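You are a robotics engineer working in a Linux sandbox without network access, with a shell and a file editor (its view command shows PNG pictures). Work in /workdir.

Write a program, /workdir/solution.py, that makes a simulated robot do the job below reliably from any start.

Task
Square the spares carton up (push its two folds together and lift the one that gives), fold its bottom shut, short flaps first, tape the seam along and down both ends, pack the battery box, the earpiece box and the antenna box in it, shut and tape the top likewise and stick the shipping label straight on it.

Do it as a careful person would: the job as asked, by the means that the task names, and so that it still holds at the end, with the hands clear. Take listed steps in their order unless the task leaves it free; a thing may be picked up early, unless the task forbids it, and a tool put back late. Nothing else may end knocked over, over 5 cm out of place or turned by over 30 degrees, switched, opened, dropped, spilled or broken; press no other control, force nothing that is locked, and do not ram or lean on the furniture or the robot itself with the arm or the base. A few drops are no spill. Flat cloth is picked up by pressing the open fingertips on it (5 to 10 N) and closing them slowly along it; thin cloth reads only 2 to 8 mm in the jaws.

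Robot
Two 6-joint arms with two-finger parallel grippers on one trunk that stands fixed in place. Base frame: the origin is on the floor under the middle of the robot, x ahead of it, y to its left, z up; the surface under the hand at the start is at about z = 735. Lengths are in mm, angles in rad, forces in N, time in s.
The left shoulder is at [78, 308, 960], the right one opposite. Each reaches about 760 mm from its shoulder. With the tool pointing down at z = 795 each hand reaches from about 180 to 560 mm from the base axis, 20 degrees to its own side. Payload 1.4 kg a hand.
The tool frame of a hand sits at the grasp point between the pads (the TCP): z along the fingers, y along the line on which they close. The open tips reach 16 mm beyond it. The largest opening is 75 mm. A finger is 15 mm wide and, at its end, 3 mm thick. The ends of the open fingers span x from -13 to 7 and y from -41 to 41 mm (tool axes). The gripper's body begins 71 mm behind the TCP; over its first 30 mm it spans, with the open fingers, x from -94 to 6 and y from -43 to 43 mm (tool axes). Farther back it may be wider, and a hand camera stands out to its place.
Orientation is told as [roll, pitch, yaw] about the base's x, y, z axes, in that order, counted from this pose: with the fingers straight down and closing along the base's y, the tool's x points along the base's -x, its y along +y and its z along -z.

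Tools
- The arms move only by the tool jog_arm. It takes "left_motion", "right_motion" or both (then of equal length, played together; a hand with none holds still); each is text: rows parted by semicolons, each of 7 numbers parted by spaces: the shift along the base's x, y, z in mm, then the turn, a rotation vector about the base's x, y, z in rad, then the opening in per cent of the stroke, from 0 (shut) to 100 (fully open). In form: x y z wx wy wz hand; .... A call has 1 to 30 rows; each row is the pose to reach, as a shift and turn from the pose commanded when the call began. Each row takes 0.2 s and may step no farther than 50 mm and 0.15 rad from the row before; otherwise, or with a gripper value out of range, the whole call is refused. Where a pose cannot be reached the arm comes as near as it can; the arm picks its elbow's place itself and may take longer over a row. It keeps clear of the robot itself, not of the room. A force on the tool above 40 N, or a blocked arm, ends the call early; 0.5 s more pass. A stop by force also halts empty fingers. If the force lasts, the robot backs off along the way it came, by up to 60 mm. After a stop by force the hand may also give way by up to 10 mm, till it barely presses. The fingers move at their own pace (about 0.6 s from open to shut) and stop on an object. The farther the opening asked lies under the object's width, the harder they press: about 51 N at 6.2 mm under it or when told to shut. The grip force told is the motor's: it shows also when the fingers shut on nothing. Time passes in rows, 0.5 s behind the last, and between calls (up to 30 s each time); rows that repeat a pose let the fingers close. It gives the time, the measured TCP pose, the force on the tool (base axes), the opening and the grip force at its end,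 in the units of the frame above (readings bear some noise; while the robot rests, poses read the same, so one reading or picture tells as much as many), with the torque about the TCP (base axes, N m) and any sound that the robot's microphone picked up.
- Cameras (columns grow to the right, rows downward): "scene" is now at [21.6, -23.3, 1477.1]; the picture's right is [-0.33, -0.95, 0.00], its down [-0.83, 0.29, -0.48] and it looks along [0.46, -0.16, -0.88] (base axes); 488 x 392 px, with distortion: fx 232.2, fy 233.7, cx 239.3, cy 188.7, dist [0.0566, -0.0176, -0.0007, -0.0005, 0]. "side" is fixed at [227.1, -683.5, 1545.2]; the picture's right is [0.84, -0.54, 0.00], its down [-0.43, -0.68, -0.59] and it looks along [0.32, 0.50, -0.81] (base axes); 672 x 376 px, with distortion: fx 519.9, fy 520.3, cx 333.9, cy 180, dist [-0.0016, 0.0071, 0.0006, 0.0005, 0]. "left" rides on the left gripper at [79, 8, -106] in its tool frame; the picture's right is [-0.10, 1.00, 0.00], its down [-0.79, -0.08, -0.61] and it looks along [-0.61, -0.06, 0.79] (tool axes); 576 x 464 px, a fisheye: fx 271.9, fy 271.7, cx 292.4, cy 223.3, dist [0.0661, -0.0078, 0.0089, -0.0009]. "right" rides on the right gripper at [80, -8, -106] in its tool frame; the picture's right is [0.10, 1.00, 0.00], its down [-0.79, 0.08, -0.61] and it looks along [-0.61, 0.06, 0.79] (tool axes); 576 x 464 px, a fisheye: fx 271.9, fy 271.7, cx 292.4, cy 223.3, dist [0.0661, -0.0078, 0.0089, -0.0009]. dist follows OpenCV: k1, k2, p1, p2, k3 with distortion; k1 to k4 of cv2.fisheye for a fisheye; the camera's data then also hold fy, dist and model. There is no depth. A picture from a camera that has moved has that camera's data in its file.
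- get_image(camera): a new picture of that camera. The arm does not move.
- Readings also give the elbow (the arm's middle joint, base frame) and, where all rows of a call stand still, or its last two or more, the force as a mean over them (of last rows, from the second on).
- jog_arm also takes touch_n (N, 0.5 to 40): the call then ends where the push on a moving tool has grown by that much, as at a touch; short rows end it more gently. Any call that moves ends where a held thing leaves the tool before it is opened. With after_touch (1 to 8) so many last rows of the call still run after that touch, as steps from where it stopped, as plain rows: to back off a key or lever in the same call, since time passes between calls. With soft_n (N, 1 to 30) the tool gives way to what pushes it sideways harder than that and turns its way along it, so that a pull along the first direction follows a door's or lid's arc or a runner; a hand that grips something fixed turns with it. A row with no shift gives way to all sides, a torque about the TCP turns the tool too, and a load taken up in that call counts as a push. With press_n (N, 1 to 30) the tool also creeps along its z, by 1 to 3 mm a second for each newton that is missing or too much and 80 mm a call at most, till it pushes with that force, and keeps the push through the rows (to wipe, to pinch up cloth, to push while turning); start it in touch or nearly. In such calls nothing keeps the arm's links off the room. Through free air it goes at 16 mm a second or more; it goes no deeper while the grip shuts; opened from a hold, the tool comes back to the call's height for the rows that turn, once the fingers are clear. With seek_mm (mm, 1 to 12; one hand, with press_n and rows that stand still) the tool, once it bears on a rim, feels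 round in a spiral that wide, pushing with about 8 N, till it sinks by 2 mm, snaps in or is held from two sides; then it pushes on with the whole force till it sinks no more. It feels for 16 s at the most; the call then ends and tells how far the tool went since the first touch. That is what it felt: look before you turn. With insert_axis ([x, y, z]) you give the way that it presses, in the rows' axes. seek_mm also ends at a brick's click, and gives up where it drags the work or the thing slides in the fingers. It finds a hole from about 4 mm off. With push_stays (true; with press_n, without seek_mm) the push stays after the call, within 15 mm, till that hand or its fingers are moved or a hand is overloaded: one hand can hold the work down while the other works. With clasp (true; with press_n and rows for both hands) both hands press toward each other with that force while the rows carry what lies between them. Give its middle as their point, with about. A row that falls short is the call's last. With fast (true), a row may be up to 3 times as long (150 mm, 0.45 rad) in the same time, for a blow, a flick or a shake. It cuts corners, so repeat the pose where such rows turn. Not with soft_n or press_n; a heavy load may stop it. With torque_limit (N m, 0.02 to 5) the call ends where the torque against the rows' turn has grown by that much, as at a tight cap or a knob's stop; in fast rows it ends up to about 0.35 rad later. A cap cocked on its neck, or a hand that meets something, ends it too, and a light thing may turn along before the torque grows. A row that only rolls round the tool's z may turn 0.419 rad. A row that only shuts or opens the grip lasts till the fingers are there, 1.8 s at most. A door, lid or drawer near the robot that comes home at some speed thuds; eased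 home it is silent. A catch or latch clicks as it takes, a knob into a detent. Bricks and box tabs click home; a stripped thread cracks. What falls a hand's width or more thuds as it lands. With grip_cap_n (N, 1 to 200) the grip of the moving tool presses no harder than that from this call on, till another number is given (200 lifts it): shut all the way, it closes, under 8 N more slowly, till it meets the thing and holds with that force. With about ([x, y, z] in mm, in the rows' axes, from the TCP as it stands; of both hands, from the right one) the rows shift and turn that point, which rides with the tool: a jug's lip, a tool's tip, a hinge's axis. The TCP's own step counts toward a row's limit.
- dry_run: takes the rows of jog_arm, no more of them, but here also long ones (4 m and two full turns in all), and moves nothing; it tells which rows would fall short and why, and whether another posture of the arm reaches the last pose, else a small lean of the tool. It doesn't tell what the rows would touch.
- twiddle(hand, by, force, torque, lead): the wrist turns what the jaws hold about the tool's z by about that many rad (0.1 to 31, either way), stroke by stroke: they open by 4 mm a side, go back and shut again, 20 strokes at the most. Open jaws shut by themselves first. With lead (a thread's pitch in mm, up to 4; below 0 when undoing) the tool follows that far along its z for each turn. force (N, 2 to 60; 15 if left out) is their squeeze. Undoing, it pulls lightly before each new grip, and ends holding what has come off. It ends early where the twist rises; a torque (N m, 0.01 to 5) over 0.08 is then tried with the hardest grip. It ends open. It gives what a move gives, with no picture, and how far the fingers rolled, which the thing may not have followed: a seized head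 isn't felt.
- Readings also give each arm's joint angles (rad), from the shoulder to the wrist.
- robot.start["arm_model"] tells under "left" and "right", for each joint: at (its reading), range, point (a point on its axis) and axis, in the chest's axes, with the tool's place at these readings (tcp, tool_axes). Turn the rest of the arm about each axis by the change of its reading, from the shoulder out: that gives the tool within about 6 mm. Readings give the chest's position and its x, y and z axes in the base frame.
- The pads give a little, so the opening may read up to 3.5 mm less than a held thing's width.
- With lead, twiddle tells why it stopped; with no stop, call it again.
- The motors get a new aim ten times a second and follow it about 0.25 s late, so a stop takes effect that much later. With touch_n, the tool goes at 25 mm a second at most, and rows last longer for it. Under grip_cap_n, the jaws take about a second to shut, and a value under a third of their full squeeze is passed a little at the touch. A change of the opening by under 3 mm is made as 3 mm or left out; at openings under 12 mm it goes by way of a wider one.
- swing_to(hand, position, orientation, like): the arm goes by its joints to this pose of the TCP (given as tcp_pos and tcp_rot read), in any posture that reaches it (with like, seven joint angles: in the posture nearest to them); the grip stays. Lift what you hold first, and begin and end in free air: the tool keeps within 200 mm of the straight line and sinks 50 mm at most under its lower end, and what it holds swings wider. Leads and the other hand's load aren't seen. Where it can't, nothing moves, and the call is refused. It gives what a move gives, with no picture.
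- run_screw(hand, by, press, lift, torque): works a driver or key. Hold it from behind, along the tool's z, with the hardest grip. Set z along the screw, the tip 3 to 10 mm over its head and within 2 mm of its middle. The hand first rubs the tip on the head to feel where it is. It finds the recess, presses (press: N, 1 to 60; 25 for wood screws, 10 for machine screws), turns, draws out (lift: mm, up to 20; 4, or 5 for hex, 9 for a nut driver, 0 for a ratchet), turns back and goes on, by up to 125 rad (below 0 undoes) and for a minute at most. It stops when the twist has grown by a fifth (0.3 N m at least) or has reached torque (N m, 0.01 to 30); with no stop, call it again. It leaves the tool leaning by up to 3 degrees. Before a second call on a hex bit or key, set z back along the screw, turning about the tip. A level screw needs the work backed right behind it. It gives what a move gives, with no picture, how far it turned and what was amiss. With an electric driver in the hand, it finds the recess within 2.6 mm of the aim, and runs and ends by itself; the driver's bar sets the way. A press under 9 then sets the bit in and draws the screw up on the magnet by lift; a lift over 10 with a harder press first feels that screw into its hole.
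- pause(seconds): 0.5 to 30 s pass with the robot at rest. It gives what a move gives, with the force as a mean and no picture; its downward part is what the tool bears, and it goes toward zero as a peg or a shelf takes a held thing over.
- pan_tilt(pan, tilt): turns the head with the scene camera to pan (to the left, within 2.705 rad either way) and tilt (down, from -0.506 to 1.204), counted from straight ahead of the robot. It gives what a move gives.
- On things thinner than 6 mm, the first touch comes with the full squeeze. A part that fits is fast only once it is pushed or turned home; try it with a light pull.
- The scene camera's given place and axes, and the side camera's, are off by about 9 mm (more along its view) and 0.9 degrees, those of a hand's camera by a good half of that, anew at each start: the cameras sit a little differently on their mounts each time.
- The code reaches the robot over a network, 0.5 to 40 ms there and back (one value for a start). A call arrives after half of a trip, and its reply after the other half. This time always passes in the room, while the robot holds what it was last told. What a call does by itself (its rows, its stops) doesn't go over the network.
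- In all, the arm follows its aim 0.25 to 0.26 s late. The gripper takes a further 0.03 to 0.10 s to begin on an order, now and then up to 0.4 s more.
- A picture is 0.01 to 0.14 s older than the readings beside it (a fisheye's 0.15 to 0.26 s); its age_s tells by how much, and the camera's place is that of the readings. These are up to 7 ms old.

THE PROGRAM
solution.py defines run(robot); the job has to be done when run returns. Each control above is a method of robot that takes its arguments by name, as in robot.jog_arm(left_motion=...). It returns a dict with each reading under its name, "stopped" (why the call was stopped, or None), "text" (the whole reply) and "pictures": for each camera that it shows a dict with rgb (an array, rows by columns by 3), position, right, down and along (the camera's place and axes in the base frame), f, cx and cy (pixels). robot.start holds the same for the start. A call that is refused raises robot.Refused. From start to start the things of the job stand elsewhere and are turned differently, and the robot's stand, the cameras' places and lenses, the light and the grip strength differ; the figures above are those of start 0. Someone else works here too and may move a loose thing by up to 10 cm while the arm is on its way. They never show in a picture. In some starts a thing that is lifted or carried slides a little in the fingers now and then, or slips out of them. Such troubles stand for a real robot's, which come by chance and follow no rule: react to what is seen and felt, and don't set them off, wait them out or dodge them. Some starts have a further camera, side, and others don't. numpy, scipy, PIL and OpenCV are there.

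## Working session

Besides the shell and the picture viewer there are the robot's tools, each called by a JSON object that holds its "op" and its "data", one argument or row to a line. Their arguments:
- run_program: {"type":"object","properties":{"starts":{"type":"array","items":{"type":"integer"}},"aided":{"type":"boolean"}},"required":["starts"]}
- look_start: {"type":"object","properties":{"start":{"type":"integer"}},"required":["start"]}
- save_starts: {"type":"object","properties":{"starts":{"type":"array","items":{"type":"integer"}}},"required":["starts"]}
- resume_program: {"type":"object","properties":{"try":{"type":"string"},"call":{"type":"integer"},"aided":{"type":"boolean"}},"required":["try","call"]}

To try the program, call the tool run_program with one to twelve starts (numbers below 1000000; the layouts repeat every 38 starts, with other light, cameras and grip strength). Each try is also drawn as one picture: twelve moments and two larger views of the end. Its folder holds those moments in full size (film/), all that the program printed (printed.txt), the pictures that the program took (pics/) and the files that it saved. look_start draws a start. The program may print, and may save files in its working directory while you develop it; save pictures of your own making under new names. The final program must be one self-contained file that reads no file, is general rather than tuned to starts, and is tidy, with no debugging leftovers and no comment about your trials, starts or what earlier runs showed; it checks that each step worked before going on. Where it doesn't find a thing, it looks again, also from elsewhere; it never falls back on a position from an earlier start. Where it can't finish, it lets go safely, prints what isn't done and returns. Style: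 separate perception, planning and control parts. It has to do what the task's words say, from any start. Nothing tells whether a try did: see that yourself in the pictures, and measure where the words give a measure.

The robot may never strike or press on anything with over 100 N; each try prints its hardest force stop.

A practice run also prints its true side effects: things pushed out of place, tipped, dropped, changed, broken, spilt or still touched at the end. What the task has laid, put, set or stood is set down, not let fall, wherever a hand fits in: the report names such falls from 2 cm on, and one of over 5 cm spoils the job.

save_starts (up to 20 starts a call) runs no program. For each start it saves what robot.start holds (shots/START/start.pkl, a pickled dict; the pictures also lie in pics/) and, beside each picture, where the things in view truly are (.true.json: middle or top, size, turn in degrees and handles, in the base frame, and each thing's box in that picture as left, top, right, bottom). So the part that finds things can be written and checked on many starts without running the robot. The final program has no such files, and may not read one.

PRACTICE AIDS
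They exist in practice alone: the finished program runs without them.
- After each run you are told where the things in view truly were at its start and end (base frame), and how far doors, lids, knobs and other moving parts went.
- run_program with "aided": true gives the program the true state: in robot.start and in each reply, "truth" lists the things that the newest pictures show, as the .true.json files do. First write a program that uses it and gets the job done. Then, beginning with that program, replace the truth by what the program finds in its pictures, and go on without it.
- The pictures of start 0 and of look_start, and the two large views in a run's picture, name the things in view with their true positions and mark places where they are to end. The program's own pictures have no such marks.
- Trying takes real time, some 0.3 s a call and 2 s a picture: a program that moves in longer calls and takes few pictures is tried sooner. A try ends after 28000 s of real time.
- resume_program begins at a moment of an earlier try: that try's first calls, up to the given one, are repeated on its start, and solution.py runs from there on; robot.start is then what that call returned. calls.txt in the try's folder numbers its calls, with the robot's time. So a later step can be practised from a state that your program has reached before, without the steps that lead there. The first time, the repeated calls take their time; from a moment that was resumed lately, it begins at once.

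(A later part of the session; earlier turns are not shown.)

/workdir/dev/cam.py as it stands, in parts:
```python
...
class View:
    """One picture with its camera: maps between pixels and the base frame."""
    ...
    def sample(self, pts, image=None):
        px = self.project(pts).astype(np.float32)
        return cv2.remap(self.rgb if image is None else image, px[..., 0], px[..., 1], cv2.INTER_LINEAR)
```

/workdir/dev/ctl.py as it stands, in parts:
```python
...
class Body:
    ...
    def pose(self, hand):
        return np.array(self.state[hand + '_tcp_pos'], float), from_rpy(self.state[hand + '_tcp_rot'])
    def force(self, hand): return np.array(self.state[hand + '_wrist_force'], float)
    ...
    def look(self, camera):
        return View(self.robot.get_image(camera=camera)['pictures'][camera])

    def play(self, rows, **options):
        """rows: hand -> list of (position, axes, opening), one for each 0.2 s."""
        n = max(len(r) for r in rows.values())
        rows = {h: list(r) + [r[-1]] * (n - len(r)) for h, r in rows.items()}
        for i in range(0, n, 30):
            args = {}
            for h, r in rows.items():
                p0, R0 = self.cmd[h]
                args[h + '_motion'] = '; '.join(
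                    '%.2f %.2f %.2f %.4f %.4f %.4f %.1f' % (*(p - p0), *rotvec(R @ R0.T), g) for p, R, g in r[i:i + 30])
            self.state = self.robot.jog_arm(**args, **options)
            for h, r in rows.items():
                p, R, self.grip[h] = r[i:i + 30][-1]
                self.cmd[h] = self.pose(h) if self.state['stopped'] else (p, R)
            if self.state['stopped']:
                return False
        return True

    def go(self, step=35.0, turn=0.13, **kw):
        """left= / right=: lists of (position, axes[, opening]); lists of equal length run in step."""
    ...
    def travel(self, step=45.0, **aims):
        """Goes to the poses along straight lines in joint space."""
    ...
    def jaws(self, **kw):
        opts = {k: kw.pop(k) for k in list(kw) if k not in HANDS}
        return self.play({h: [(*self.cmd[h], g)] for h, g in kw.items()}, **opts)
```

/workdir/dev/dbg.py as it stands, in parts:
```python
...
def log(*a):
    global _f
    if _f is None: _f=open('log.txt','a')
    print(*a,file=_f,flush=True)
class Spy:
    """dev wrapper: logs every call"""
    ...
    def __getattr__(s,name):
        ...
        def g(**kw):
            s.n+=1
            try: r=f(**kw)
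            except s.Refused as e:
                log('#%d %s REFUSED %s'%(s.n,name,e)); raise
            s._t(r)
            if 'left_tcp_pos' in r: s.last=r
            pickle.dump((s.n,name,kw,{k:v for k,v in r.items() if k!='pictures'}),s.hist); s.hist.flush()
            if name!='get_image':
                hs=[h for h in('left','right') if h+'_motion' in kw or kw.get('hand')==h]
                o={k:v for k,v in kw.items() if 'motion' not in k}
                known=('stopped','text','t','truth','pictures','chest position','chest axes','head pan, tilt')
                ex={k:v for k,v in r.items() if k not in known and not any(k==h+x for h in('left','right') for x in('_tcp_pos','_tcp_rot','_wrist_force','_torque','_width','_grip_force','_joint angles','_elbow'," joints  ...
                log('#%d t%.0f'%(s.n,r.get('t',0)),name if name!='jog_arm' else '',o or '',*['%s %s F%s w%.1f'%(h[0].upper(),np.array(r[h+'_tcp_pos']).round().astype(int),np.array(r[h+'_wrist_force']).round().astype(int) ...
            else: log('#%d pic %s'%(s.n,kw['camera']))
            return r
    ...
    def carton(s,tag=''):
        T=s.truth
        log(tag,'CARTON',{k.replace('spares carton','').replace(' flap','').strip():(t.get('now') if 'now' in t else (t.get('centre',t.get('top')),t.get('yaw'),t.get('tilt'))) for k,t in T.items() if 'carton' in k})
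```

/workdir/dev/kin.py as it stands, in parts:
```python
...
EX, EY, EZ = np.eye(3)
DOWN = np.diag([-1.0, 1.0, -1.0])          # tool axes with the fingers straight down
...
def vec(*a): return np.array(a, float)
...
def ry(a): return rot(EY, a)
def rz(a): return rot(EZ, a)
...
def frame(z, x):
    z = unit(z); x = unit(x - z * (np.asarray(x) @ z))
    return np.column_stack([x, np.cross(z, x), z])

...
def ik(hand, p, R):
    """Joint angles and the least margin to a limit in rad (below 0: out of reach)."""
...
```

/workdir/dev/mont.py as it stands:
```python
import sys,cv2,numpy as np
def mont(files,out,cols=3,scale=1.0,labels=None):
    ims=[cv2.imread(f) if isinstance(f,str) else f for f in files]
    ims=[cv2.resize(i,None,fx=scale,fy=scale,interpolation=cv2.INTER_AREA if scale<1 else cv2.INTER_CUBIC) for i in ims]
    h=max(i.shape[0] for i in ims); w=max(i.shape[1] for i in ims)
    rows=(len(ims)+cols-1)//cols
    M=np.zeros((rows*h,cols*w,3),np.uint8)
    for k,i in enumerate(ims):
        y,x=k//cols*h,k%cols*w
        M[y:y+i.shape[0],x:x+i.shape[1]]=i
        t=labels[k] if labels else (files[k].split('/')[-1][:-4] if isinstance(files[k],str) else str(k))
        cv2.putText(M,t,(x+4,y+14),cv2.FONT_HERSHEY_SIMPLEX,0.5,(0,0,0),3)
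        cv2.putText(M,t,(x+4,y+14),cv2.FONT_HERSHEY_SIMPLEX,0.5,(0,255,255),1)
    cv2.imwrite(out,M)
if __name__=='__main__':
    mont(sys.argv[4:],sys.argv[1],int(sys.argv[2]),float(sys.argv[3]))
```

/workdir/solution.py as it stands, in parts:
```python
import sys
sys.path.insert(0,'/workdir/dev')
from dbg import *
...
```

View /workdir/v/a.png

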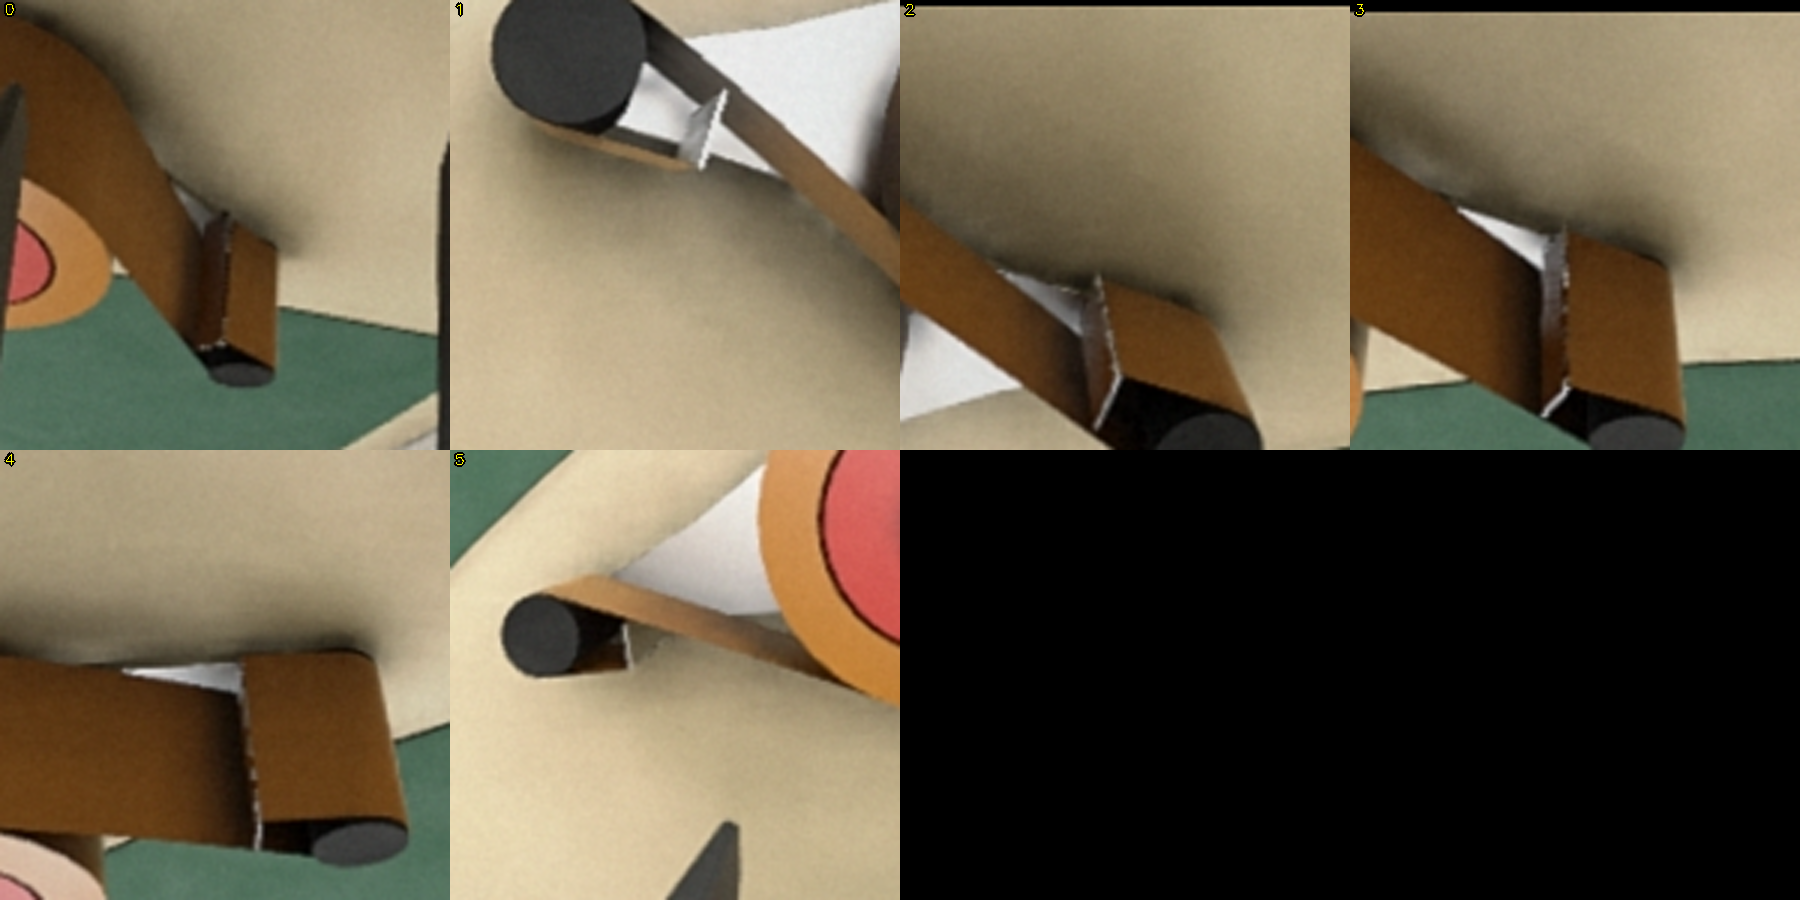

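```bash
cd /workdir; cat > dev/vu.py <<'E'
import sys,glob,json,cv2,pickle,os
sys.path.insert(0,'/workdir/dev')
from cam import *; from mont import mont
np.set_printoptions(precision=1,suppress=True,linewidth=200)
def load(f):
    j=json.load(open(f[:-3]+'json')); j['rgb']=cv2.imread(f)[...,::-1].copy(); return View(j)
def last(): return sorted(glob.glob('/workdir/runs/*'),key=lambda s:int(s.split('/')[-1].split('_')[0]))[-1]
def hist(d):
    f=open(d+'/hist.pkl','rb'); H=[]
    while True:
        try: H.append(pickle.load(f))
        except EOFError: return H
def ortho(V,c,z,size,res=0.5,yaw=0,grid=20):
    """image up = +x, left=+y"""
    a=np.arange(size[0]/2,-size[0]/2,-res); b=np.arange(size[1]/2,-size[1]/2,-res)
    A,Bm=np.meshgrid(a,b,indexing='ij')
    P=np.stack([A,Bm,0*A],-1)@rz(yaw).T+vec(c[0],c[1],z)
    im=V.sample(P)[...,::-1].copy()
    if grid:
        for g in range(-1000,1000,grid):
            r=int(round((size[0]/2-g)/res)); cc=int(round((size[1]/2-g)/res))
            if 0<=r<im.shape[0]:
                im[r,::4]=(255,255,0); cv2.putText(im,str(g),(0,r),0,0.35,(255,0,0),1)
            if 0<=cc<im.shape[1]:
                im[::4,cc]=(255,255,0); cv2.putText(im,str(g),(cc,im.shape[0]-4),0,0.35,(255,0,0),1)
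    return im
E
python3 - <<E
import sys; sys.path.insert(0,'dev')
from vu import *
V=load('runs/005_start23/pics/048_right.png'); W=load('runs/005_start23/pics/025_right.png');U=load('runs/004_start23/pics/002_right.png')
print(V.pos,W.pos)
mont([ortho(V,(355,-553),790,(380,200),0.4,np.radians(8)),ortho(V,(355,-553),737,(380,200),0.4,np.radians(8)),ortho(U,(414,-516),778,(380,200),0.4,np.radians(10))],'v/a.png',3,1)
E
```

```text
[ 399.7 -558.2 1027.4] [ 499.7 -558.   941.4]
```

View /workdir/v/a.png

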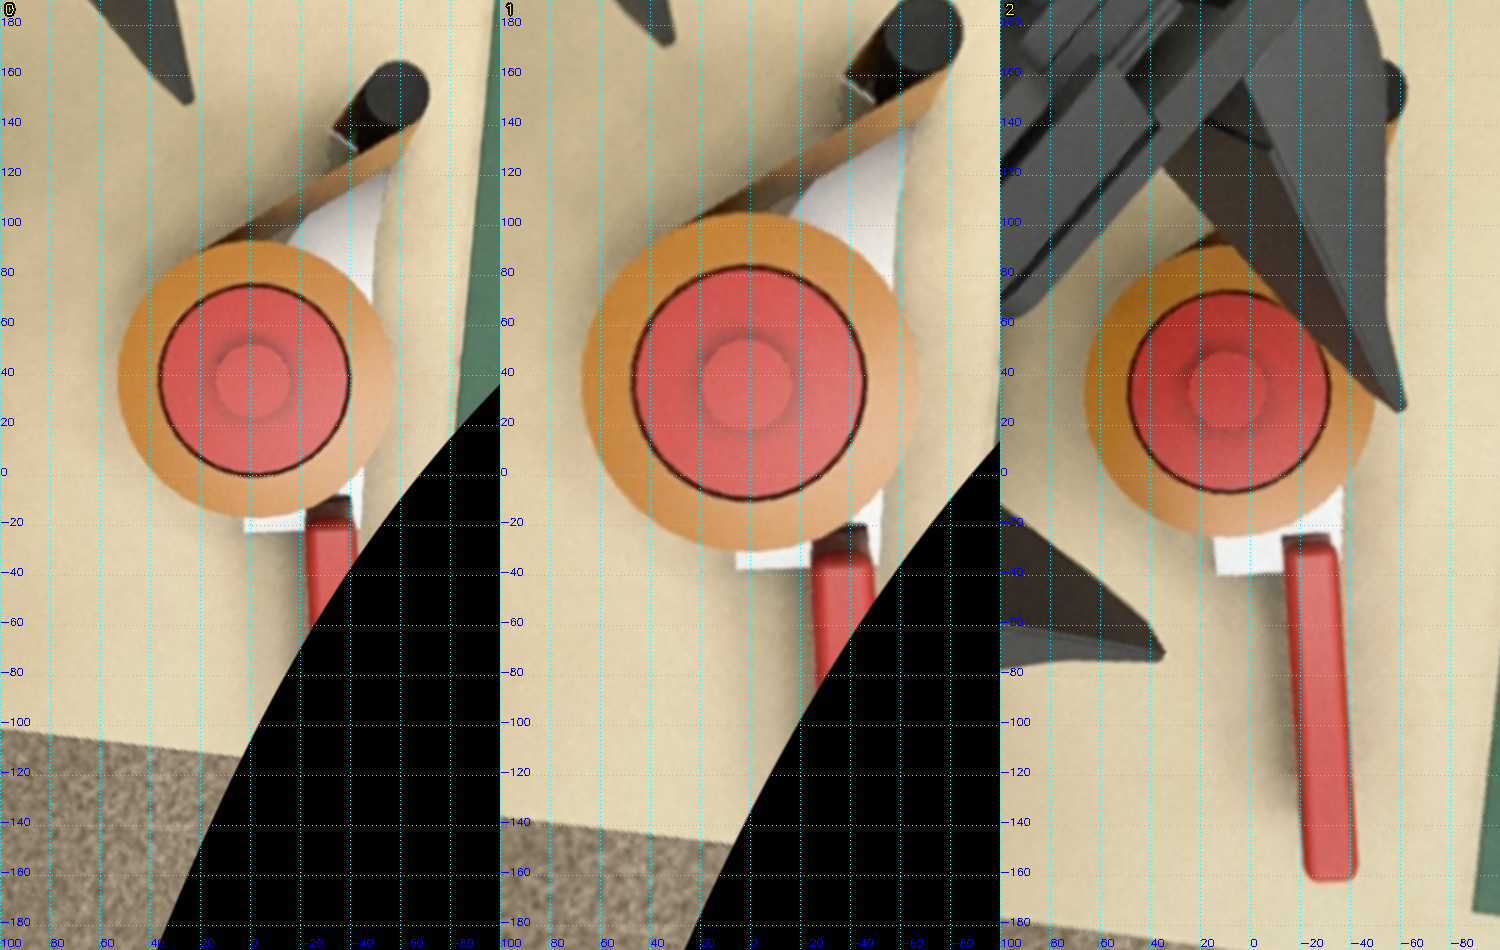

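```bash
cd /workdir; cat > solution.py <<'E'
import sys
sys.path.insert(0,'/workdir/dev')
from dbg import *
from ctl import *
def run(robot):
    robot=Spy(robot); B=Body(robot)
    c=vec(378,-79,735); a=np.radians(-73); u=vec(np.cos(a),np.sin(a),0); v=np.cross(EZ,u)
    RL=frame(-EZ,-v); t=np.radians(40); RR=frame(-u*np.sin(t)-EZ*np.cos(t),-v)
    A=c-120*u; C=c+290*u
    pl=A-22*u; pr=C+28*u
    log(ik('left',pl+EZ*16,RL),ik('right',pr+EZ*16,RR))
    B.jaws(left=0,right=0)
    B.travel(left=(pl+EZ*140,RL),right=(pr+EZ*140,RR))
    B.go(left=(pl+EZ*35,RL),right=(pr+EZ*35,RR))
    B.look('left');B.look('right');B.look('side')
    for z in range(30,4,-3):
        B.go(left=(pl+EZ*z,RL),right=(pr+EZ*(z-4),RR))
        log(z,B.pose('left')[0],B.force('left'),B.pose('right')[0],B.force('right'))
    B.look('left');B.look('right');B.look('side')
    robot.carton()
E
```

```text
(no output)
```

{"op": "run_program", "data": {
  "starts": [4],
  "aided": true
}}

```text
start 4: the program ran to its end; ended at 10 s after 18 calls; force stops 0; side effects: none; picture: runs/006_start4/film.png
truly, at the start (base frame, mm): spares carton middle [378.0, -79.0, 737.0], turned -73.0 degrees; battery box middle [313.0, 308.0, 749.0], turned -88.0 degrees; spares carton inside top [336.0, -92.0, 823.0], turned -73.0 degrees; earpiece box middle [397.0, 179.0, 751.0], turned 120.0 degrees; antenna box middle [423.0, 290.0, 748.0], turned -28.0 degrees; shipping label middle [558.0, 172.0, 810.0], turned -64.0 degrees; spares carton left bottom flap middle [282.0, -72.0, 744.0], turned to 0.0 degrees (shut 90.0, open 0.0); spares carton left wall middle [368.0, -45.0, 744.0], turned to 2.0 degrees (shut 90.0, open 0.0); spares carton front bottom flap middle [289.0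, -107.0, 737.0], turned to 0.0 degrees (shut 90.0, open 0.0); spares carton left top flap middle [454.0, -19.0, 744.0], turned to 0.0 degrees (shut 90.0, open 0.0); spares carton front top flap middle [468.0, -51.0, 737.0], turned to 0.0 degrees (shut 90.0, open 0.0); spares carton back bottom flap middle [339.0, -269.0, 747.0], turned to 0.0 degrees (shut 90.0, open 0.0); spares carton back wall middle [428.0, -241.0, 747.0], turned to 178.0 degrees (shut 90.0, open 0.0); spares carton right bottom flap middle [353.0, -301.0, 740.0], turned to -0.0 degrees (shut 90.0, open 0.0); spares carton right wall middle [439.0, -275.0, 740.0], turned to 2.0 degrees (shut 90.0, open 0.0); spares carton back top flap middle [518.0, -214.0, 747.0], turned to 0.0 degrees (shut 90.0, open 0.0)
truly, at the end (base frame, mm): spares carton middle [378.0, -79.0, 737.0], turned -73.0 degrees; battery box middle [313.0, 308.0, 749.0], turned -88.0 degrees; spares carton inside top [336.0, -92.0, 823.0], turned -73.0 degrees; earpiece box middle [397.0, 179.0, 751.0], turned 120.0 degrees; antenna box middle [423.0, 290.0, 748.0], turned -28.0 degrees; shipping label middle [558.0, 172.0, 810.0], turned -64.0 degrees; spares carton back wall middle [428.0, -241.0, 747.0], turned to 178.0 degrees (shut 90.0, open 0.0); spares carton back top flap middle [518.0, -214.0, 747.0], turned to 0.0 degrees (shut 90.0, open 0.0); spares carton right wall middle [439.0, -275.0, 740.0], turned to 2.0 degrees (shut 90.0, open 0.0); spares carton back bottom flap middle [339.0, -269.0, 747.0], turned to 0.0 degrees (shut 90.0, open 0.0); spares carton front top flap middle [468.0, -51.0, 737.0], turned to 0.0 degrees (shut 90.0, open 0.0); spares carton left wall middle [368.0, -45.0, 744.0], turned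 to 2.0 degrees (shut 90.0, open 0.0); spares carton right bottom flap middle [353.0, -301.0, 740.0], turned to -0.0 degrees (shut 90.0, open 0.0); spares carton left top flap middle [454.0, -19.0, 744.0], turned to 0.0 degrees (shut 90.0, open 0.0); spares carton front bottom flap middle [289.0, -107.0, 737.0], turned to 0.0 degrees (shut 90.0, open 0.0); spares carton left bottom flap middle [282.0, -72.0, 744.0], turned to 0.0 degrees (shut 90.0, open 0.0)
truly, parts that move: spares carton left bottom flap turns from 90 (shut) to 0 (open) degrees: 0 at the start, 0 to 0 on the way, 0 at the end; spares carton left wall turns from 90 (shut) to 0 (open) degrees: 2 at the start, 2 to 2 on the way, 2 at the end; spares carton front bottom flap turns from 90 (shut) to 0 (open) degrees: 0 at the start, 0 to 0 on the way, 0 at the end; spares carton left top flap turns from 90 (shut) to 0 (open) degrees: 0 at the start, 0 to 0 on the way, 0 at the end; spares carton front top flap turns from 90 (shut) to 0 (open) degrees: 0 at the start, 0 to 0 on the way, 0 at the end; spares carton back bottom flap turns from 90 (shut) to 0 (open) degrees: 0 at the start, 0 to 0 on the way, 0 at the end; spares carton back wall turns from 90 (shut) to 0 (open) degrees: 178 at the start, 178 to 178 on the way, 178 at the end; spares carton right bottom flap turns from 90 (shut) to 0 (open) degrees: -0 at the start, -0 to -0 on the way, -0 at the end
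```

```bash
cd /workdir; d=$(ls -d runs/* | tail -1); grep -v '^#' $d/log.txt; python3 dev/mont.py v/a.png 3 0.9 $(ls $d/pics/*.png | tail -n 3)
```

```text
(array([-0.6,  0.7,  0.2,  0.6, -0. , -0.9]), np.float64(0.90190052740252)) (array([-0.3,  1.6, -1.3,  1.8, -0.5, -0.8]), np.float64(-0.2302644798692417))
30 [343.6 361.1 839.7] [-1.4  0.2  0.8] [ 426.9 -173.2  829.5] [ 0.1 -0.8  0.9]
27 [344.1 361.  837.4] [0.4 0.  0.1] [ 426.8 -173.4  826.4] [ 0.3 -0.1  0.4]
24 [344.8 361.2 833.9] [ 0.4 -0.1  1. ] [ 427.9 -173.4  824.1] [-0.4  0.7  1. ]
21 [345.2 361.  831. ] [ 0.8 -0.3  0.6] [ 427.6 -173.4  821.4] [-0.7  0.2  1. ]
18 [345.  361.2 828.7] [-0.2  0.5  0.1] [ 427.7 -173.3  818.2] [ 0.3 -0.3  0. ]
15 [345.  361.  825.4] [0.8 0.3 0.2] [ 427.4 -173.5  814.9] [0.  0.6 1. ]
12 [345.  361.6 822.3] [-0.1 -0.2  1.6] [ 427.  -173.6  811.4] [-0.1  0.2  0.3]
9 [344.4 361.3 819. ] [-0.2  0.9  1.2] [ 426.9 -173.6  808.2] [-1.7 -0.3  1.4]
6 [345.3 361.4 816.5] [0.4 0.5 1.2] [ 427.7 -173.4  805.9] [-0.6 -0.2 -0.2]
 CARTON {'': ([378.0, -79.0, 737.0], -73.0, 0), 'inside': ([336.0, -92.0, 823.0], -73.0, None), 'left bottom': 0.0, 'left wall': 2.0, 'front bottom': 0.0, 'left top': 0.0, 'front top': 0.0, 'back bottom': 0.0, 'back wall': 178.0, 'right bottom': -0.0, 'right wall': 2.0, 'back top': 0.0}
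```

View /workdir/v/a.png

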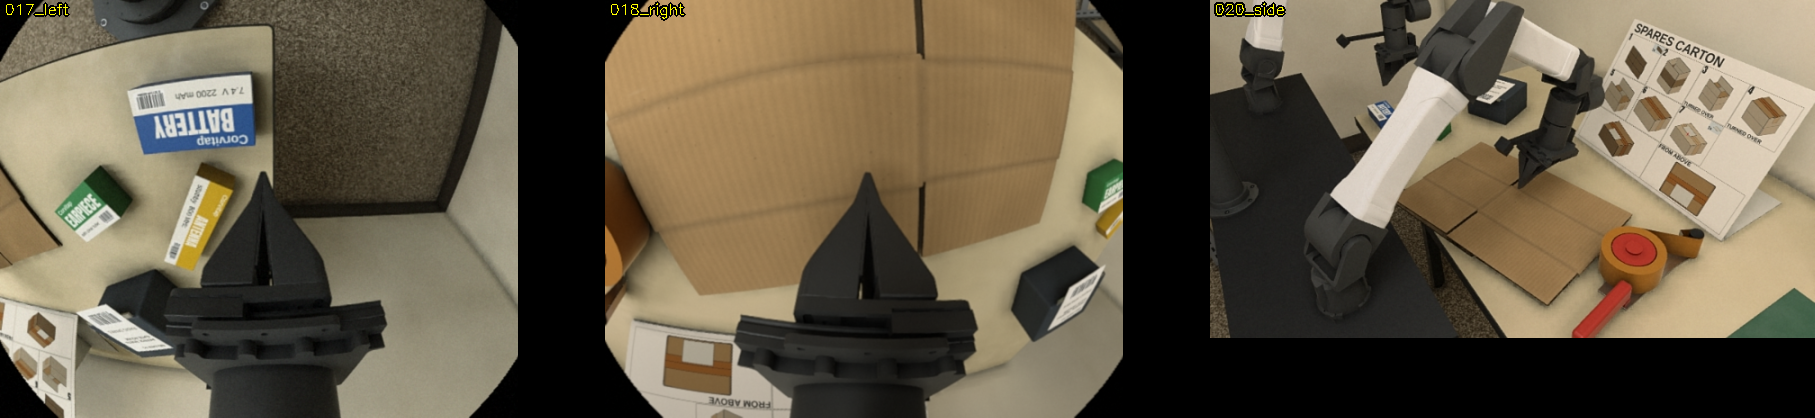

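```bash
cd /workdir; d=$(ls -d runs/* | tail -1); grep '^#' $d/log.txt | head -4; python3 - <<'E'
import sys; sys.path.insert(0,'dev')
from vu import *
H=hist(last())
print(H[1][2]); print(H[1][3]['text'][:600])
E
```

```text
#1 t1   L [236 490 985] F[ 0 -1  0] w0.0 R [323 -83 950] F[0 0 0] w0.0  {'left_mean force': [0.22, -0.02, -0.01], 'right_mean force': [0.32, 0.11, -0.16]}
#2 t3   L [344 360 949] F[-2  0  1] w0.0 R [ 407 -169  938] F[1 1 0] w0.0  {'right hand out of reach, approached as far as the arm can': 'row 5 (row 5: joint 4 at its end (1 is at the shoulder); short by 7.0 mm and 0.017 rad)'}
#3 t4   L [344 361 845] F[0 1 2] w0.0 R [ 428 -174  838] F[6 2 1] w0.0  
#4 pic left
{'left_motion': '25.91 -19.43 -6.68 -0.0011 -0.0011 0.0230 0.0; 50.16 -42.29 -13.67 -0.0024 -0.0020 0.0459 0.0; 72.29 -68.43 -20.97 -0.0036 -0.0027 0.0689 0.0; 91.86 -97.60 -28.58 -0.0049 -0.0031 0.0919 0.0; 108.48 -129.52 -36.49 -0.0061 -0.0033 0.1149 0.0; 121.76 -163.84 -44.70 -0.0072 -0.0033 0.1378 0.0; 131.39 -200.16 -53.20 -0.0083 -0.0032 0.1608 0.0; 137.07 -238.06 -61.98 -0.0092 -0.0028 0.1838 0.0; 138.58 -277.04 -71.05 -0.0099 -0.0023 0.2068 0.0; 135.75 -316.62 -80.39 -0.0105 -0.0018 0.2297 0.0; 128.49 -356.25 -90.00 -0.0110 -0.0011 0.2527 0.0; 116.76 -395.40 -99.87 -0.0112 -0.0004 0.2757 0.0; 100.58 -433.50 -110.00 -0.0112 0.0004 0.2987 0.0', 'right_motion': '19.57 -13.90 -0.98 0.0181 0.0522 0.0319 0.0; 38.44 -29.88 -2.85 0.0454 0.1006 0.0622 0.0; 56.33 -47.86 -5.64 0.0813 0.1441 0.0910 0.0; 72.92 -67.73 -9.37 0.1252 0.1814 0.1181 0.0; 87.93 -89.34 -14.04 0.1761 0.2115 0.1436 0.0; 101.09 -112.47 -19.63 0.2330 0.2334 0.1673 0.0; 112.16 -136.88 -26.11 0.2948 0.2463 0.1892 0.0; 120.95 -162.29 -33.44 0.3603 0.2495 0.2094 0.0; 127.31 -188.38 -41.54 0.4281 0.2425 0.2277 0.0; 131.15 -214.82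 -50.34 0.4969 0.2248 0.2440 0.0; 132.42 -241.28 -59.74 0.5651 0.1963 0.2585 0.0; 131.13 -267.40 -69.65 0.6315 0.1570 0.2709 0.0; 127.35 -292.87 -79.94 0.6944 0.1071 0.2813 0.0'}
t: 2.7
left_tcp_pos: [343.6, 360.3, 948.6]
left_tcp_rot: [0.004, -0.004, 0.11]
left_wrist_force: [-2.1, 0.5, 0.7]
left_torque: [-0.05, 0.03, -0.03]
left_width: 0.0
left_grip_force: 39.3
left_joint angles: [-0.195, 0.237, 0.0, 1.682, 1.218, 1.574, -0.086]
left_elbow: [140.0, 316.0, 1217.0]
right_tcp_pos: [406.6, -168.8, 938.5]
right_tcp_rot: [0.173, 0.18, 0.155]
right_wrist_force: [1.2, 1.4, -0.2]
right_torque: [-0.05, 0.01, -0.05]
right_width: 0.0
right_grip_force: 39.1
right_joint angles: [0.264, 0.737, 0.0, 1.037, 1.529, 1.379, 0.108]
right_elbow: [251.0, -248.0, 1155.0]
right hand out of re
```

```bash
cd /workdir; python3 - <<'E'
import sys; sys.path.insert(0,'dev')
from kin import *
print('radial range of TCP from arm axis; rows z, cols outward tilt from down; roll 0 | roll 90')
for roll in (0,90):
  for z in (750,800,850,900,950,1000,1050,1100,1200):
    s='%5d '%z
    for t in (-30,-15,0,15,30,45,60,75,90,110):
        R=ry(-np.radians(t))@DOWN@rz(np.radians(roll))
        ok=[r for r in range(60,800,5) if ik('right',vec(60+r,-300,z),R)[1]>0.04]
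        s+=' %3d:%3d-%3d'%(t,min(ok),max(ok)) if ok else ' %3d:   -   '%t
    print(s)
  print()
E
```

```text
radial range of TCP from arm axis; rows z, cols outward tilt from down; roll 0 | roll 90
  750  -30: 60-350 -15: 60-415   0: 70-475  15:130-540  30:200-605  45:255-660  60:335-705  75:475-730  90:595-735 110:680-695
  800  -30: 60-335 -15: 60-415   0: 60-470  15: 90-535  30:170-600  45:245-660  60:305-710  75:435-740  90:575-750 110:685-720
  850  -30: 60-300 -15: 60-390   0: 60-460  15: 60-525  30: 75-590  45:190-650  60:290-705  75:350-740  90:540-760 110:680-740
  900  -30: 60-250 -15: 60-350   0: 60-445  15: 60-505  30: 60-575  45:120-640  60:185-700  75:325-740  90:480-760 110:665-750
  950  -30:   -    -15: 60-285   0: 60-405  15: 60-485  30: 60-555  45: 90-625  60:165-685  75:220-735  90:350-760 110:640-760
 1000  -30:   -    -15:   -      0:115-335  15: 80-455  30: 60-525  45: 90-600  60:125-665  75:200-720  90:305-755 110:595-765
 1050  -30:   -    -15:   -      0:   -     15:140-400  30: 90-490  45: 90-570  60:125-640  75:160-705  90:225-745 110:510-760
 1100  -30:   -    -15:   -      0:   -     15:   -     30:140-440  45: 90-530  60:125-610  75:150-680  90:190-725 110:240-755
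 1200  -30:   -    -15:   -      0:   -     15:   -     30:   -     45:190-400  60:125-515  75:150-605  90:170-675 110:180-720

  750  -30: 60-380 -15: 60-455   0:105-520  15:170-580  30:230-640  45: 60-690  60: 80-720  75:100-730  90:105-715 110:650-650
  800  -30: 60-360 -15: 60-450   0: 60-515  15:135-575  30:215-640  45: 60-690  60: 80-725  75:100-745  90:105-735 110:665-685
  850  -30: 60-320 -15: 60-425   0: 60-505  15: 60-565  30: 60-630  45: 60-685  60: 80-730  75:100-750  90:105-750 110:665-710
  900  -30: 60-250 -15: 60-380   0: 60-485  15: 60-550  30: 75-620  45:100-680  60: 80-725  75:100-750  90:105-755 110:660-725
  950  -30:   -    -15:105-300   0: 75-450  15: 75-530  30: 95-600  45:120-665  60:140-715  75:150-750  90:105-760 110:645-735
 1000  -30:   -    -15:   -      0:155-375  15:110-500  30:110-575  45:130-645  60:150-700  75:160-740  90:345-760 110:615-745
 1050  -30:   -    -15:   -      0:   -     15:165-455  30:130-540  45:140-615  60:155-680  75:165-730  90:285-750 110:565-745
 1100  -30:   -    -15:   -      0:   -     15:   -     30:160-500  45:150-585  60:160-655  75:165-710  90:200-740 110:320-745
 1200  -30:   -    -15:   -      0:   -     15:   -     30:   -     45:195-480  60:170-575  75:170-650  90:170-700 110:190-720
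```

```bash
cd /workdir; python3 - <<'E'
s=open('dev/ctl.py').read()
s=s.replace("""        for i in range(0, n, 30):
            args""","""        for h, r in rows.items():
            worst = min(r, key=lambda row: ik(h, *row[:2])[1])
            a, m = ik(h, *worst[:2])
            if m < -0.003:
                raise RuntimeError('%s out of reach %s %s %.2f' % (h, worst[0], np.degrees(a), m))
        for i in range(0, n, 30):
            args""")
s=s.replace("""            for h, r in rows.items():
                p, R, self.grip[h] = r[i:i + 30][-1]
                self.cmd[h] = self.pose(h) if self.state['stopped'] else (p, R)
            if self.state['stopped']:
""","""            cut = self.state['stopped'] or any('out of reach' in k for k in self.state)
            for h, r in rows.items():
                p, R, self.grip[h] = r[i:i + 30][-1]
                self.cmd[h] = self.pose(h) if cut else (p, R)
            if cut:
""")
open('dev/ctl.py','w').write(s)
s=open('dev/dbg.py').read()
s=s.replace("'_joint angles','_elbow',","'_joint angles','_elbow','_mean force',")
open('dev/dbg.py','w').write(s)
s=open('solution.py').read()
s=s.replace("RR=frame(-u*np.sin(t)-EZ*np.cos(t),-v)","RR=frame(-u*0.6+v*0.35-EZ,-v)")
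open('solution.py','w').write(s)
E
```

```text
(no output)
```

{"op": "run_program", "data": {
  "starts": [4],
  "aided": true
}}

```text
start 4: the program ran to its end; ended at 12 s after 18 calls; force stops 0; side effects: ship gun is still touched; picture: runs/007_start4/film.png
truly, at the start (base frame, mm): spares carton middle [378.0, -79.0, 737.0], turned -73.0 degrees; battery box middle [313.0, 308.0, 749.0], turned -88.0 degrees; spares carton inside top [336.0, -92.0, 823.0], turned -73.0 degrees; earpiece box middle [397.0, 179.0, 751.0], turned 120.0 degrees; antenna box middle [423.0, 290.0, 748.0], turned -28.0 degrees; shipping label middle [558.0, 172.0, 810.0], turned -64.0 degrees; spares carton left bottom flap middle [282.0, -72.0, 744.0], turned to 0.0 degrees (shut 90.0, open 0.0); spares carton left wall middle [368.0, -45.0, 744.0], turned to 2.0 degrees (shut 90.0, open 0.0); spares carton front bottom flap middle [289.0, -107.0, 737.0], turned to 0.0 degrees (shut 90.0, open 0.0); spares carton left top flap middle [454.0, -19.0, 744.0], turned to 0.0 degrees (shut 90.0, open 0.0); spares carton front top flap middle [468.0, -51.0, 737.0], turned to 0.0 degrees (shut 90.0, open 0.0); spares carton back bottom flap middle [339.0, -269.0, 747.0], turned to 0.0 degrees (shut 90.0, open 0.0); spares carton back wall middle [428.0, -241.0, 747.0], turned to 178.0 degrees (shut 90.0, open 0.0); spares carton right bottom flap middle [353.0, -301.0, 740.0], turned to -0.0 degrees (shut 90.0, open 0.0); spares carton right wall middle [439.0, -275.0, 740.0], turned to 2.0 degrees (shut 90.0, open 0.0); spares carton back top flap middle [518.0, -214.0, 747.0], turned to 0.0 degrees (shut 90.0, open 0.0)
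truly, at the end (base frame, mm): spares carton middle [378.0, -79.0, 737.0], turned -73.0 degrees; battery box middle [313.0, 308.0, 749.0], turned -88.0 degrees; spares carton inside top [336.0, -92.0, 823.0], turned -73.0 degrees; earpiece box middle [397.0, 179.0, 751.0], turned 120.0 degrees; antenna box middle [423.0, 290.0, 748.0], turned -28.0 degrees; shipping label middle [558.0, 172.0, 810.0], turned -64.0 degrees; red tape gun middle [466.0, -418.0, 767.0], turned 14.0 degrees; spares carton right wall middle [439.0, -275.0, 740.0], turned to 2.0 degrees (shut 90.0, open 0.0); spares carton left wall middle [368.0, -45.0, 744.0], turned to 2.0 degrees (shut 90.0, open 0.0); spares carton back wall middle [428.0, -241.0, 747.0], turned to 178.0 degrees (shut 90.0, open 0.0); spares carton left top flap middle [454.0, -19.0, 744.0], turned to 0.0 degrees (shut 90.0, open 0.0); spares carton right bottom flap middle [353.0, -301.0, 740.0], turned to -0.0 degrees (shut 90.0, open 0.0); spares carton left bottom flap middle [282.0, -72.0, 744.0], turned to 0.0 degrees (shut 90.0, open 0.0); spares carton back top flap middle [518.0, -214.0, 747.0], turned to 0.0 degrees (shut 90.0, open 0.0); spares carton back bottom flap middle [339.0, -269.0, 747.0], turned to 0.0 degrees (shut 90.0, open 0.0); spares carton front top flap middle [468.0, -51.0, 737.0], turned to 0.0 degrees (shut 90.0, open 0.0)
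truly, parts that move: spares carton left bottom flap turns from 90 (shut) to 0 (open) degrees: 0 at the start, 0 to 0 on the way, 0 at the end; spares carton left wall turns from 90 (shut) to 0 (open) degrees: 2 at the start, 2 to 2 on the way, 2 at the end; spares carton front bottom flap turns from 90 (shut) to 0 (open) degrees: 0 at the start, 0 to 0 on the way, 0 at the end; spares carton left top flap turns from 90 (shut) to 0 (open) degrees: 0 at the start, 0 to 0 on the way, 0 at the end; spares carton front top flap turns from 90 (shut) to 0 (open) degrees: 0 at the start, 0 to 0 on the way, 0 at the end; spares carton back bottom flap turns from 90 (shut) to 0 (open) degrees: 0 at the start, 0 to 0 on the way, 0 at the end; spares carton back wall turns from 90 (shut) to 0 (open) degrees: 178 at the start, 178 to 178 on the way, 178 at the end; spares carton right bottom flap turns from 90 (shut) to 0 (open) degrees: -0 at the start, -0 to -0 on the way, -0 at the end
```

```bash
cd /workdir; d=$(ls -d runs/* | tail -1); grep -v '^#' $d/log.txt; python3 dev/mont.py v/a.png 3 0.9 $(ls $d/pics/*.png | tail -n 3)
```

```text
(array([-0.6,  0.7,  0.2,  0.6, -0. , -0.9]), np.float64(0.90190052740252)) (array([-0.4,  1. , -0.3,  0.9, -0.6, -0.6]), np.float64(0.5733260873505037))
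30 [336.1  56.6 766.4] [-2.2  1.4  1.2] [ 471.6 -373.6  797.9] [-2.9 -0.9 12.1]
27 [336.3  56.8 764. ] [-0.1  0.3  0. ] [ 472.1 -371.   797.3] [-1.1 -0.7 10.3]
24 [337.4  56.4 761.2] [-0.3  0.4  1.3] [ 472.6 -370.2  796.9] [-3.5  0.3 11.9]
21 [337.   56.9 757.9] [-1.9  1.6  1.5] [ 472.9 -368.7  796.6] [-3.3  0.6 12.5]
18 [336.9  56.7 754.8] [ 0.9 -0.5 -0.3] [ 473.  -368.5  796.1] [-4.9  2.5 15.6]
15 [336.8  56.7 751.5] [ 0.6 -0.2  1.4] [ 473.8 -366.1  795.7] [-1.2 -1.2 13.3]
12 [337.1  56.5 751.3] [0.5 0.3 2.3] [ 473.7 -366.8  795.5] [ 0.1 -2.3 15.7]
9 [337.1  56.5 751.1] [-0.9  0.3  3.1] [ 473.8 -366.3  795.1] [-2.9  0.2 16.8]
6 [337.3  56.7 750.8] [-3.1  2.   5.4] [ 473.8 -366.4  795. ] [-4.7 -0.4 17.8]
 CARTON {'': ([378.0, -79.0, 737.0], -73.0, 0), 'inside': ([336.0, -92.0, 823.0], -73.0, None), 'left bottom': 0.0, 'left wall': 2.0, 'front bottom': 0.0, 'left top': 0.0, 'front top': 0.0, 'back bottom': 0.0, 'back wall': 178.0, 'right bottom': -0.0, 'right wall': 2.0, 'back top': 0.0}
```

View /workdir/v/a.png

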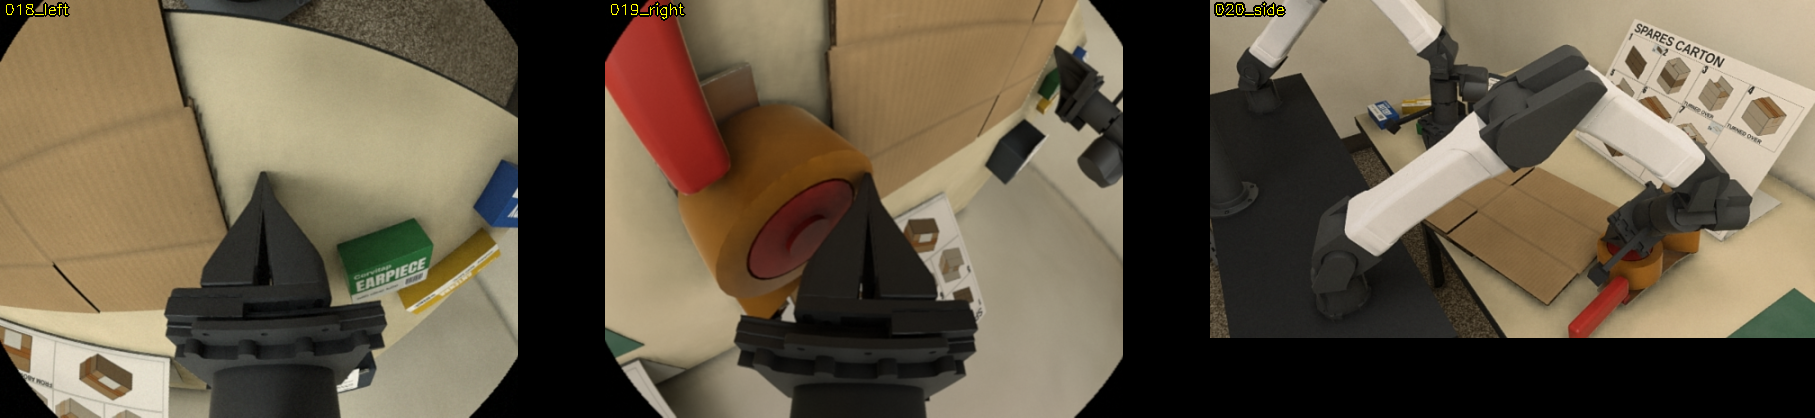

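```bash
cd /workdir; cat > solution.py <<'E'
import sys
sys.path.insert(0,'/workdir/dev')
from dbg import *
from ctl import *
def run(robot):
    robot=Spy(robot); B=Body(robot)
    c=vec(450,-95,735); a=np.radians(-90); u=vec(np.cos(a),np.sin(a),0); v=np.cross(EZ,u)
    RL=frame(-EZ,-v); RR=frame(-u*0.35+v*0.35-EZ,-v)
    A=c-120*u; C=c+290*u
    pl=A-18*u+10*v; pr=C+22*u
    B.jaws(left=0,right=0)
    B.travel(left=(pl+EZ*140,RL),right=(pr+EZ*140,RR))
    B.go(left=(pl+EZ*13,RL),right=(pr+EZ*12,RR),step=25)
    B.go(left=(pl+EZ*13+u*18,RL),right=(pr+EZ*12-u*22,RR),step=10)
    B.look('side');B.look('scene')
    for k in range(1,9):
        B.go(right=(pr+EZ*12-u*(22+12*k),RR),step=6)
        robot.carton(); log(B.pose('left')[0],B.force('left'))
        if k in(2,4,8): B.look('side')
E
```

```text
(no output)
```

{"op": "run_program", "data": {
  "starts": [14],
  "aided": true
}}

```text
start 14: the program crashed; ended at 1 s after 1 calls; force stops 0; side effects: none; picture: runs/008_start14/film.png
truly, at the start (base frame, mm): spares carton middle [450.0, -95.0, 737.0], turned -90.0 degrees; battery box middle [361.0, 78.0, 749.0], turned -26.0 degrees; spares carton inside top [405.0, -95.0, 823.0], turned -90.0 degrees; earpiece box middle [301.0, 179.0, 751.0], turned 46.0 degrees; antenna box middle [401.0, 253.0, 748.0], turned -83.0 degrees; shipping label middle [600.0, 150.0, 810.0], turned -90.0 degrees; spares carton front bottom flap middle [356.0, -95.0, 737.0], turned to 0.0 degrees (shut 90.0, open 0.0); spares carton left bottom flap middle [360.0, -60.0, 744.0], turned to 0.0 degrees (shut 90.0, open 0.0); spares carton back bottom flap middle [356.0, -265.0, 747.0], turned to 0.0 degrees (shut 90.0, open 0.0); spares carton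 left wall middle [450.0, -60.0, 744.0], turned to 2.0 degrees (shut 90.0, open 0.0); spares carton right bottom flap middle [360.0, -300.0, 740.0], turned to -0.0 degrees (shut 90.0, open 0.0); spares carton back wall middle [450.0, -265.0, 747.0], turned to 178.0 degrees (shut 90.0, open 0.0); spares carton right wall middle [450.0, -300.0, 740.0], turned to 2.0 degrees (shut 90.0, open 0.0); label feeder middle [626.0, 150.0, 772.0], turned -90.0 degrees; spares carton left top flap middle [540.0, -60.0, 744.0], turned to 0.0 degrees (shut 90.0, open 0.0); spares carton front top flap middle [544.0, -95.0, 737.0], turned to 0.0 degrees (shut 90.0, open 0.0)
truly, at the end (base frame, mm): spares carton middle [450.0, -95.0, 737.0], turned -90.0 degrees; battery box middle [361.0, 78.0, 749.0], turned -26.0 degrees; spares carton inside top [405.0, -95.0, 823.0], turned -90.0 degrees; earpiece box middle [301.0, 179.0, 751.0], turned 46.0 degrees; antenna box middle [401.0, 253.0, 748.0], turned -83.0 degrees; shipping label middle [600.0, 150.0, 810.0], turned -90.0 degrees; spares carton front bottom flap middle [356.0, -95.0, 737.0], turned to 0.0 degrees (shut 90.0, open 0.0); spares carton left bottom flap middle [360.0, -60.0, 744.0], turned to 0.0 degrees (shut 90.0, open 0.0); spares carton back bottom flap middle [356.0, -265.0, 747.0], turned to 0.0 degrees (shut 90.0, open 0.0); spares carton left wall middle [450.0, -60.0, 744.0], turned to 2.0 degrees (shut 90.0, open 0.0); spares carton right bottom flap middle [360.0, -300.0, 740.0], turned to -0.0 degrees (shut 90.0, open 0.0); spares carton back wall middle [450.0, -265.0, 747.0], turned to 178.0 degrees (shut 90.0, open 0.0); spares carton right wall middle [450.0, -300.0, 740.0], turned to 2.0 degrees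 (shut 90.0, open 0.0); label feeder middle [626.0, 150.0, 772.0], turned -90.0 degrees; spares carton left top flap middle [540.0, -60.0, 744.0], turned to 0.0 degrees (shut 90.0, open 0.0); spares carton front top flap middle [544.0, -95.0, 737.0], turned to 0.0 degrees (shut 90.0, open 0.0)
truly, parts that move: spares carton front bottom flap turns from 90 (shut) to 0 (open) degrees: 0 at the start, 0 to 0 on the way, 0 at the end; spares carton left bottom flap turns from 90 (shut) to 0 (open) degrees: 0 at the start, 0 to 0 on the way, 0 at the end; spares carton back bottom flap turns from 90 (shut) to 0 (open) degrees: 0 at the start, 0 to 0 on the way, 0 at the end; spares carton left wall turns from 90 (shut) to 0 (open) degrees: 2 at the start, 2 to 2 on the way, 2 at the end; spares carton right bottom flap turns from 90 (shut) to 0 (open) degrees: -0 at the start, -0 to -0 on the way, -0 at the end; spares carton back wall turns from 90 (shut) to 0 (open) degrees: 178 at the start, 178 to 178 on the way, 178 at the end; spares carton right wall turns from 90 (shut) to 0 (open) degrees: 2 at the start, 2 to 2 on the way, 2 at the end; spares carton left top flap turns from 90 (shut) to 0 (open) degrees: 0 at the start, 0 to 0 on the way, 0 at the end
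Traceback (most recent call last):
  File "solution.py", line 12, in run
    B.travel(left=(pl+EZ*140,RL),right=(pr+EZ*140,RR))
    ~~~~~~~~^^^^^^^^^^^^^^^^^^^^^^^^^^^^^^^^^^^^^^^^^^
  File "/workdir/dev/ctl.py", line 81, in travel
    return self.play({h: r[1:] for h, r in rows.items()})
           ~~~~~~~~~^^^^^^^^^^^^^^^^^^^^^^^^^^^^^^^^^^^^^
  File "/workdir/dev/ctl.py", line 31, in play
    raise RuntimeError('%s out of reach %s %s %.2f' % (h, worst[0], np.degrees(a), m))
RuntimeError: left out of reach [459.5  43.3 874.8] [-30.1  72.5 -76.2  93.7   0.  -30.1] -0.10
```

```bash
cd /workdir; d=$(ls -d runs/* | tail -1); cut -c1-150 $d/log.txt; python3 dev/mont.py v/a.png 2 1 $(ls $d/pics/*side.png | tail -n 4)
```

```text
#1 t1   L [372 228 950] F[0 1 0] w0.0 R [ 304 -138  982] F[0 1 0] w0.0  
```

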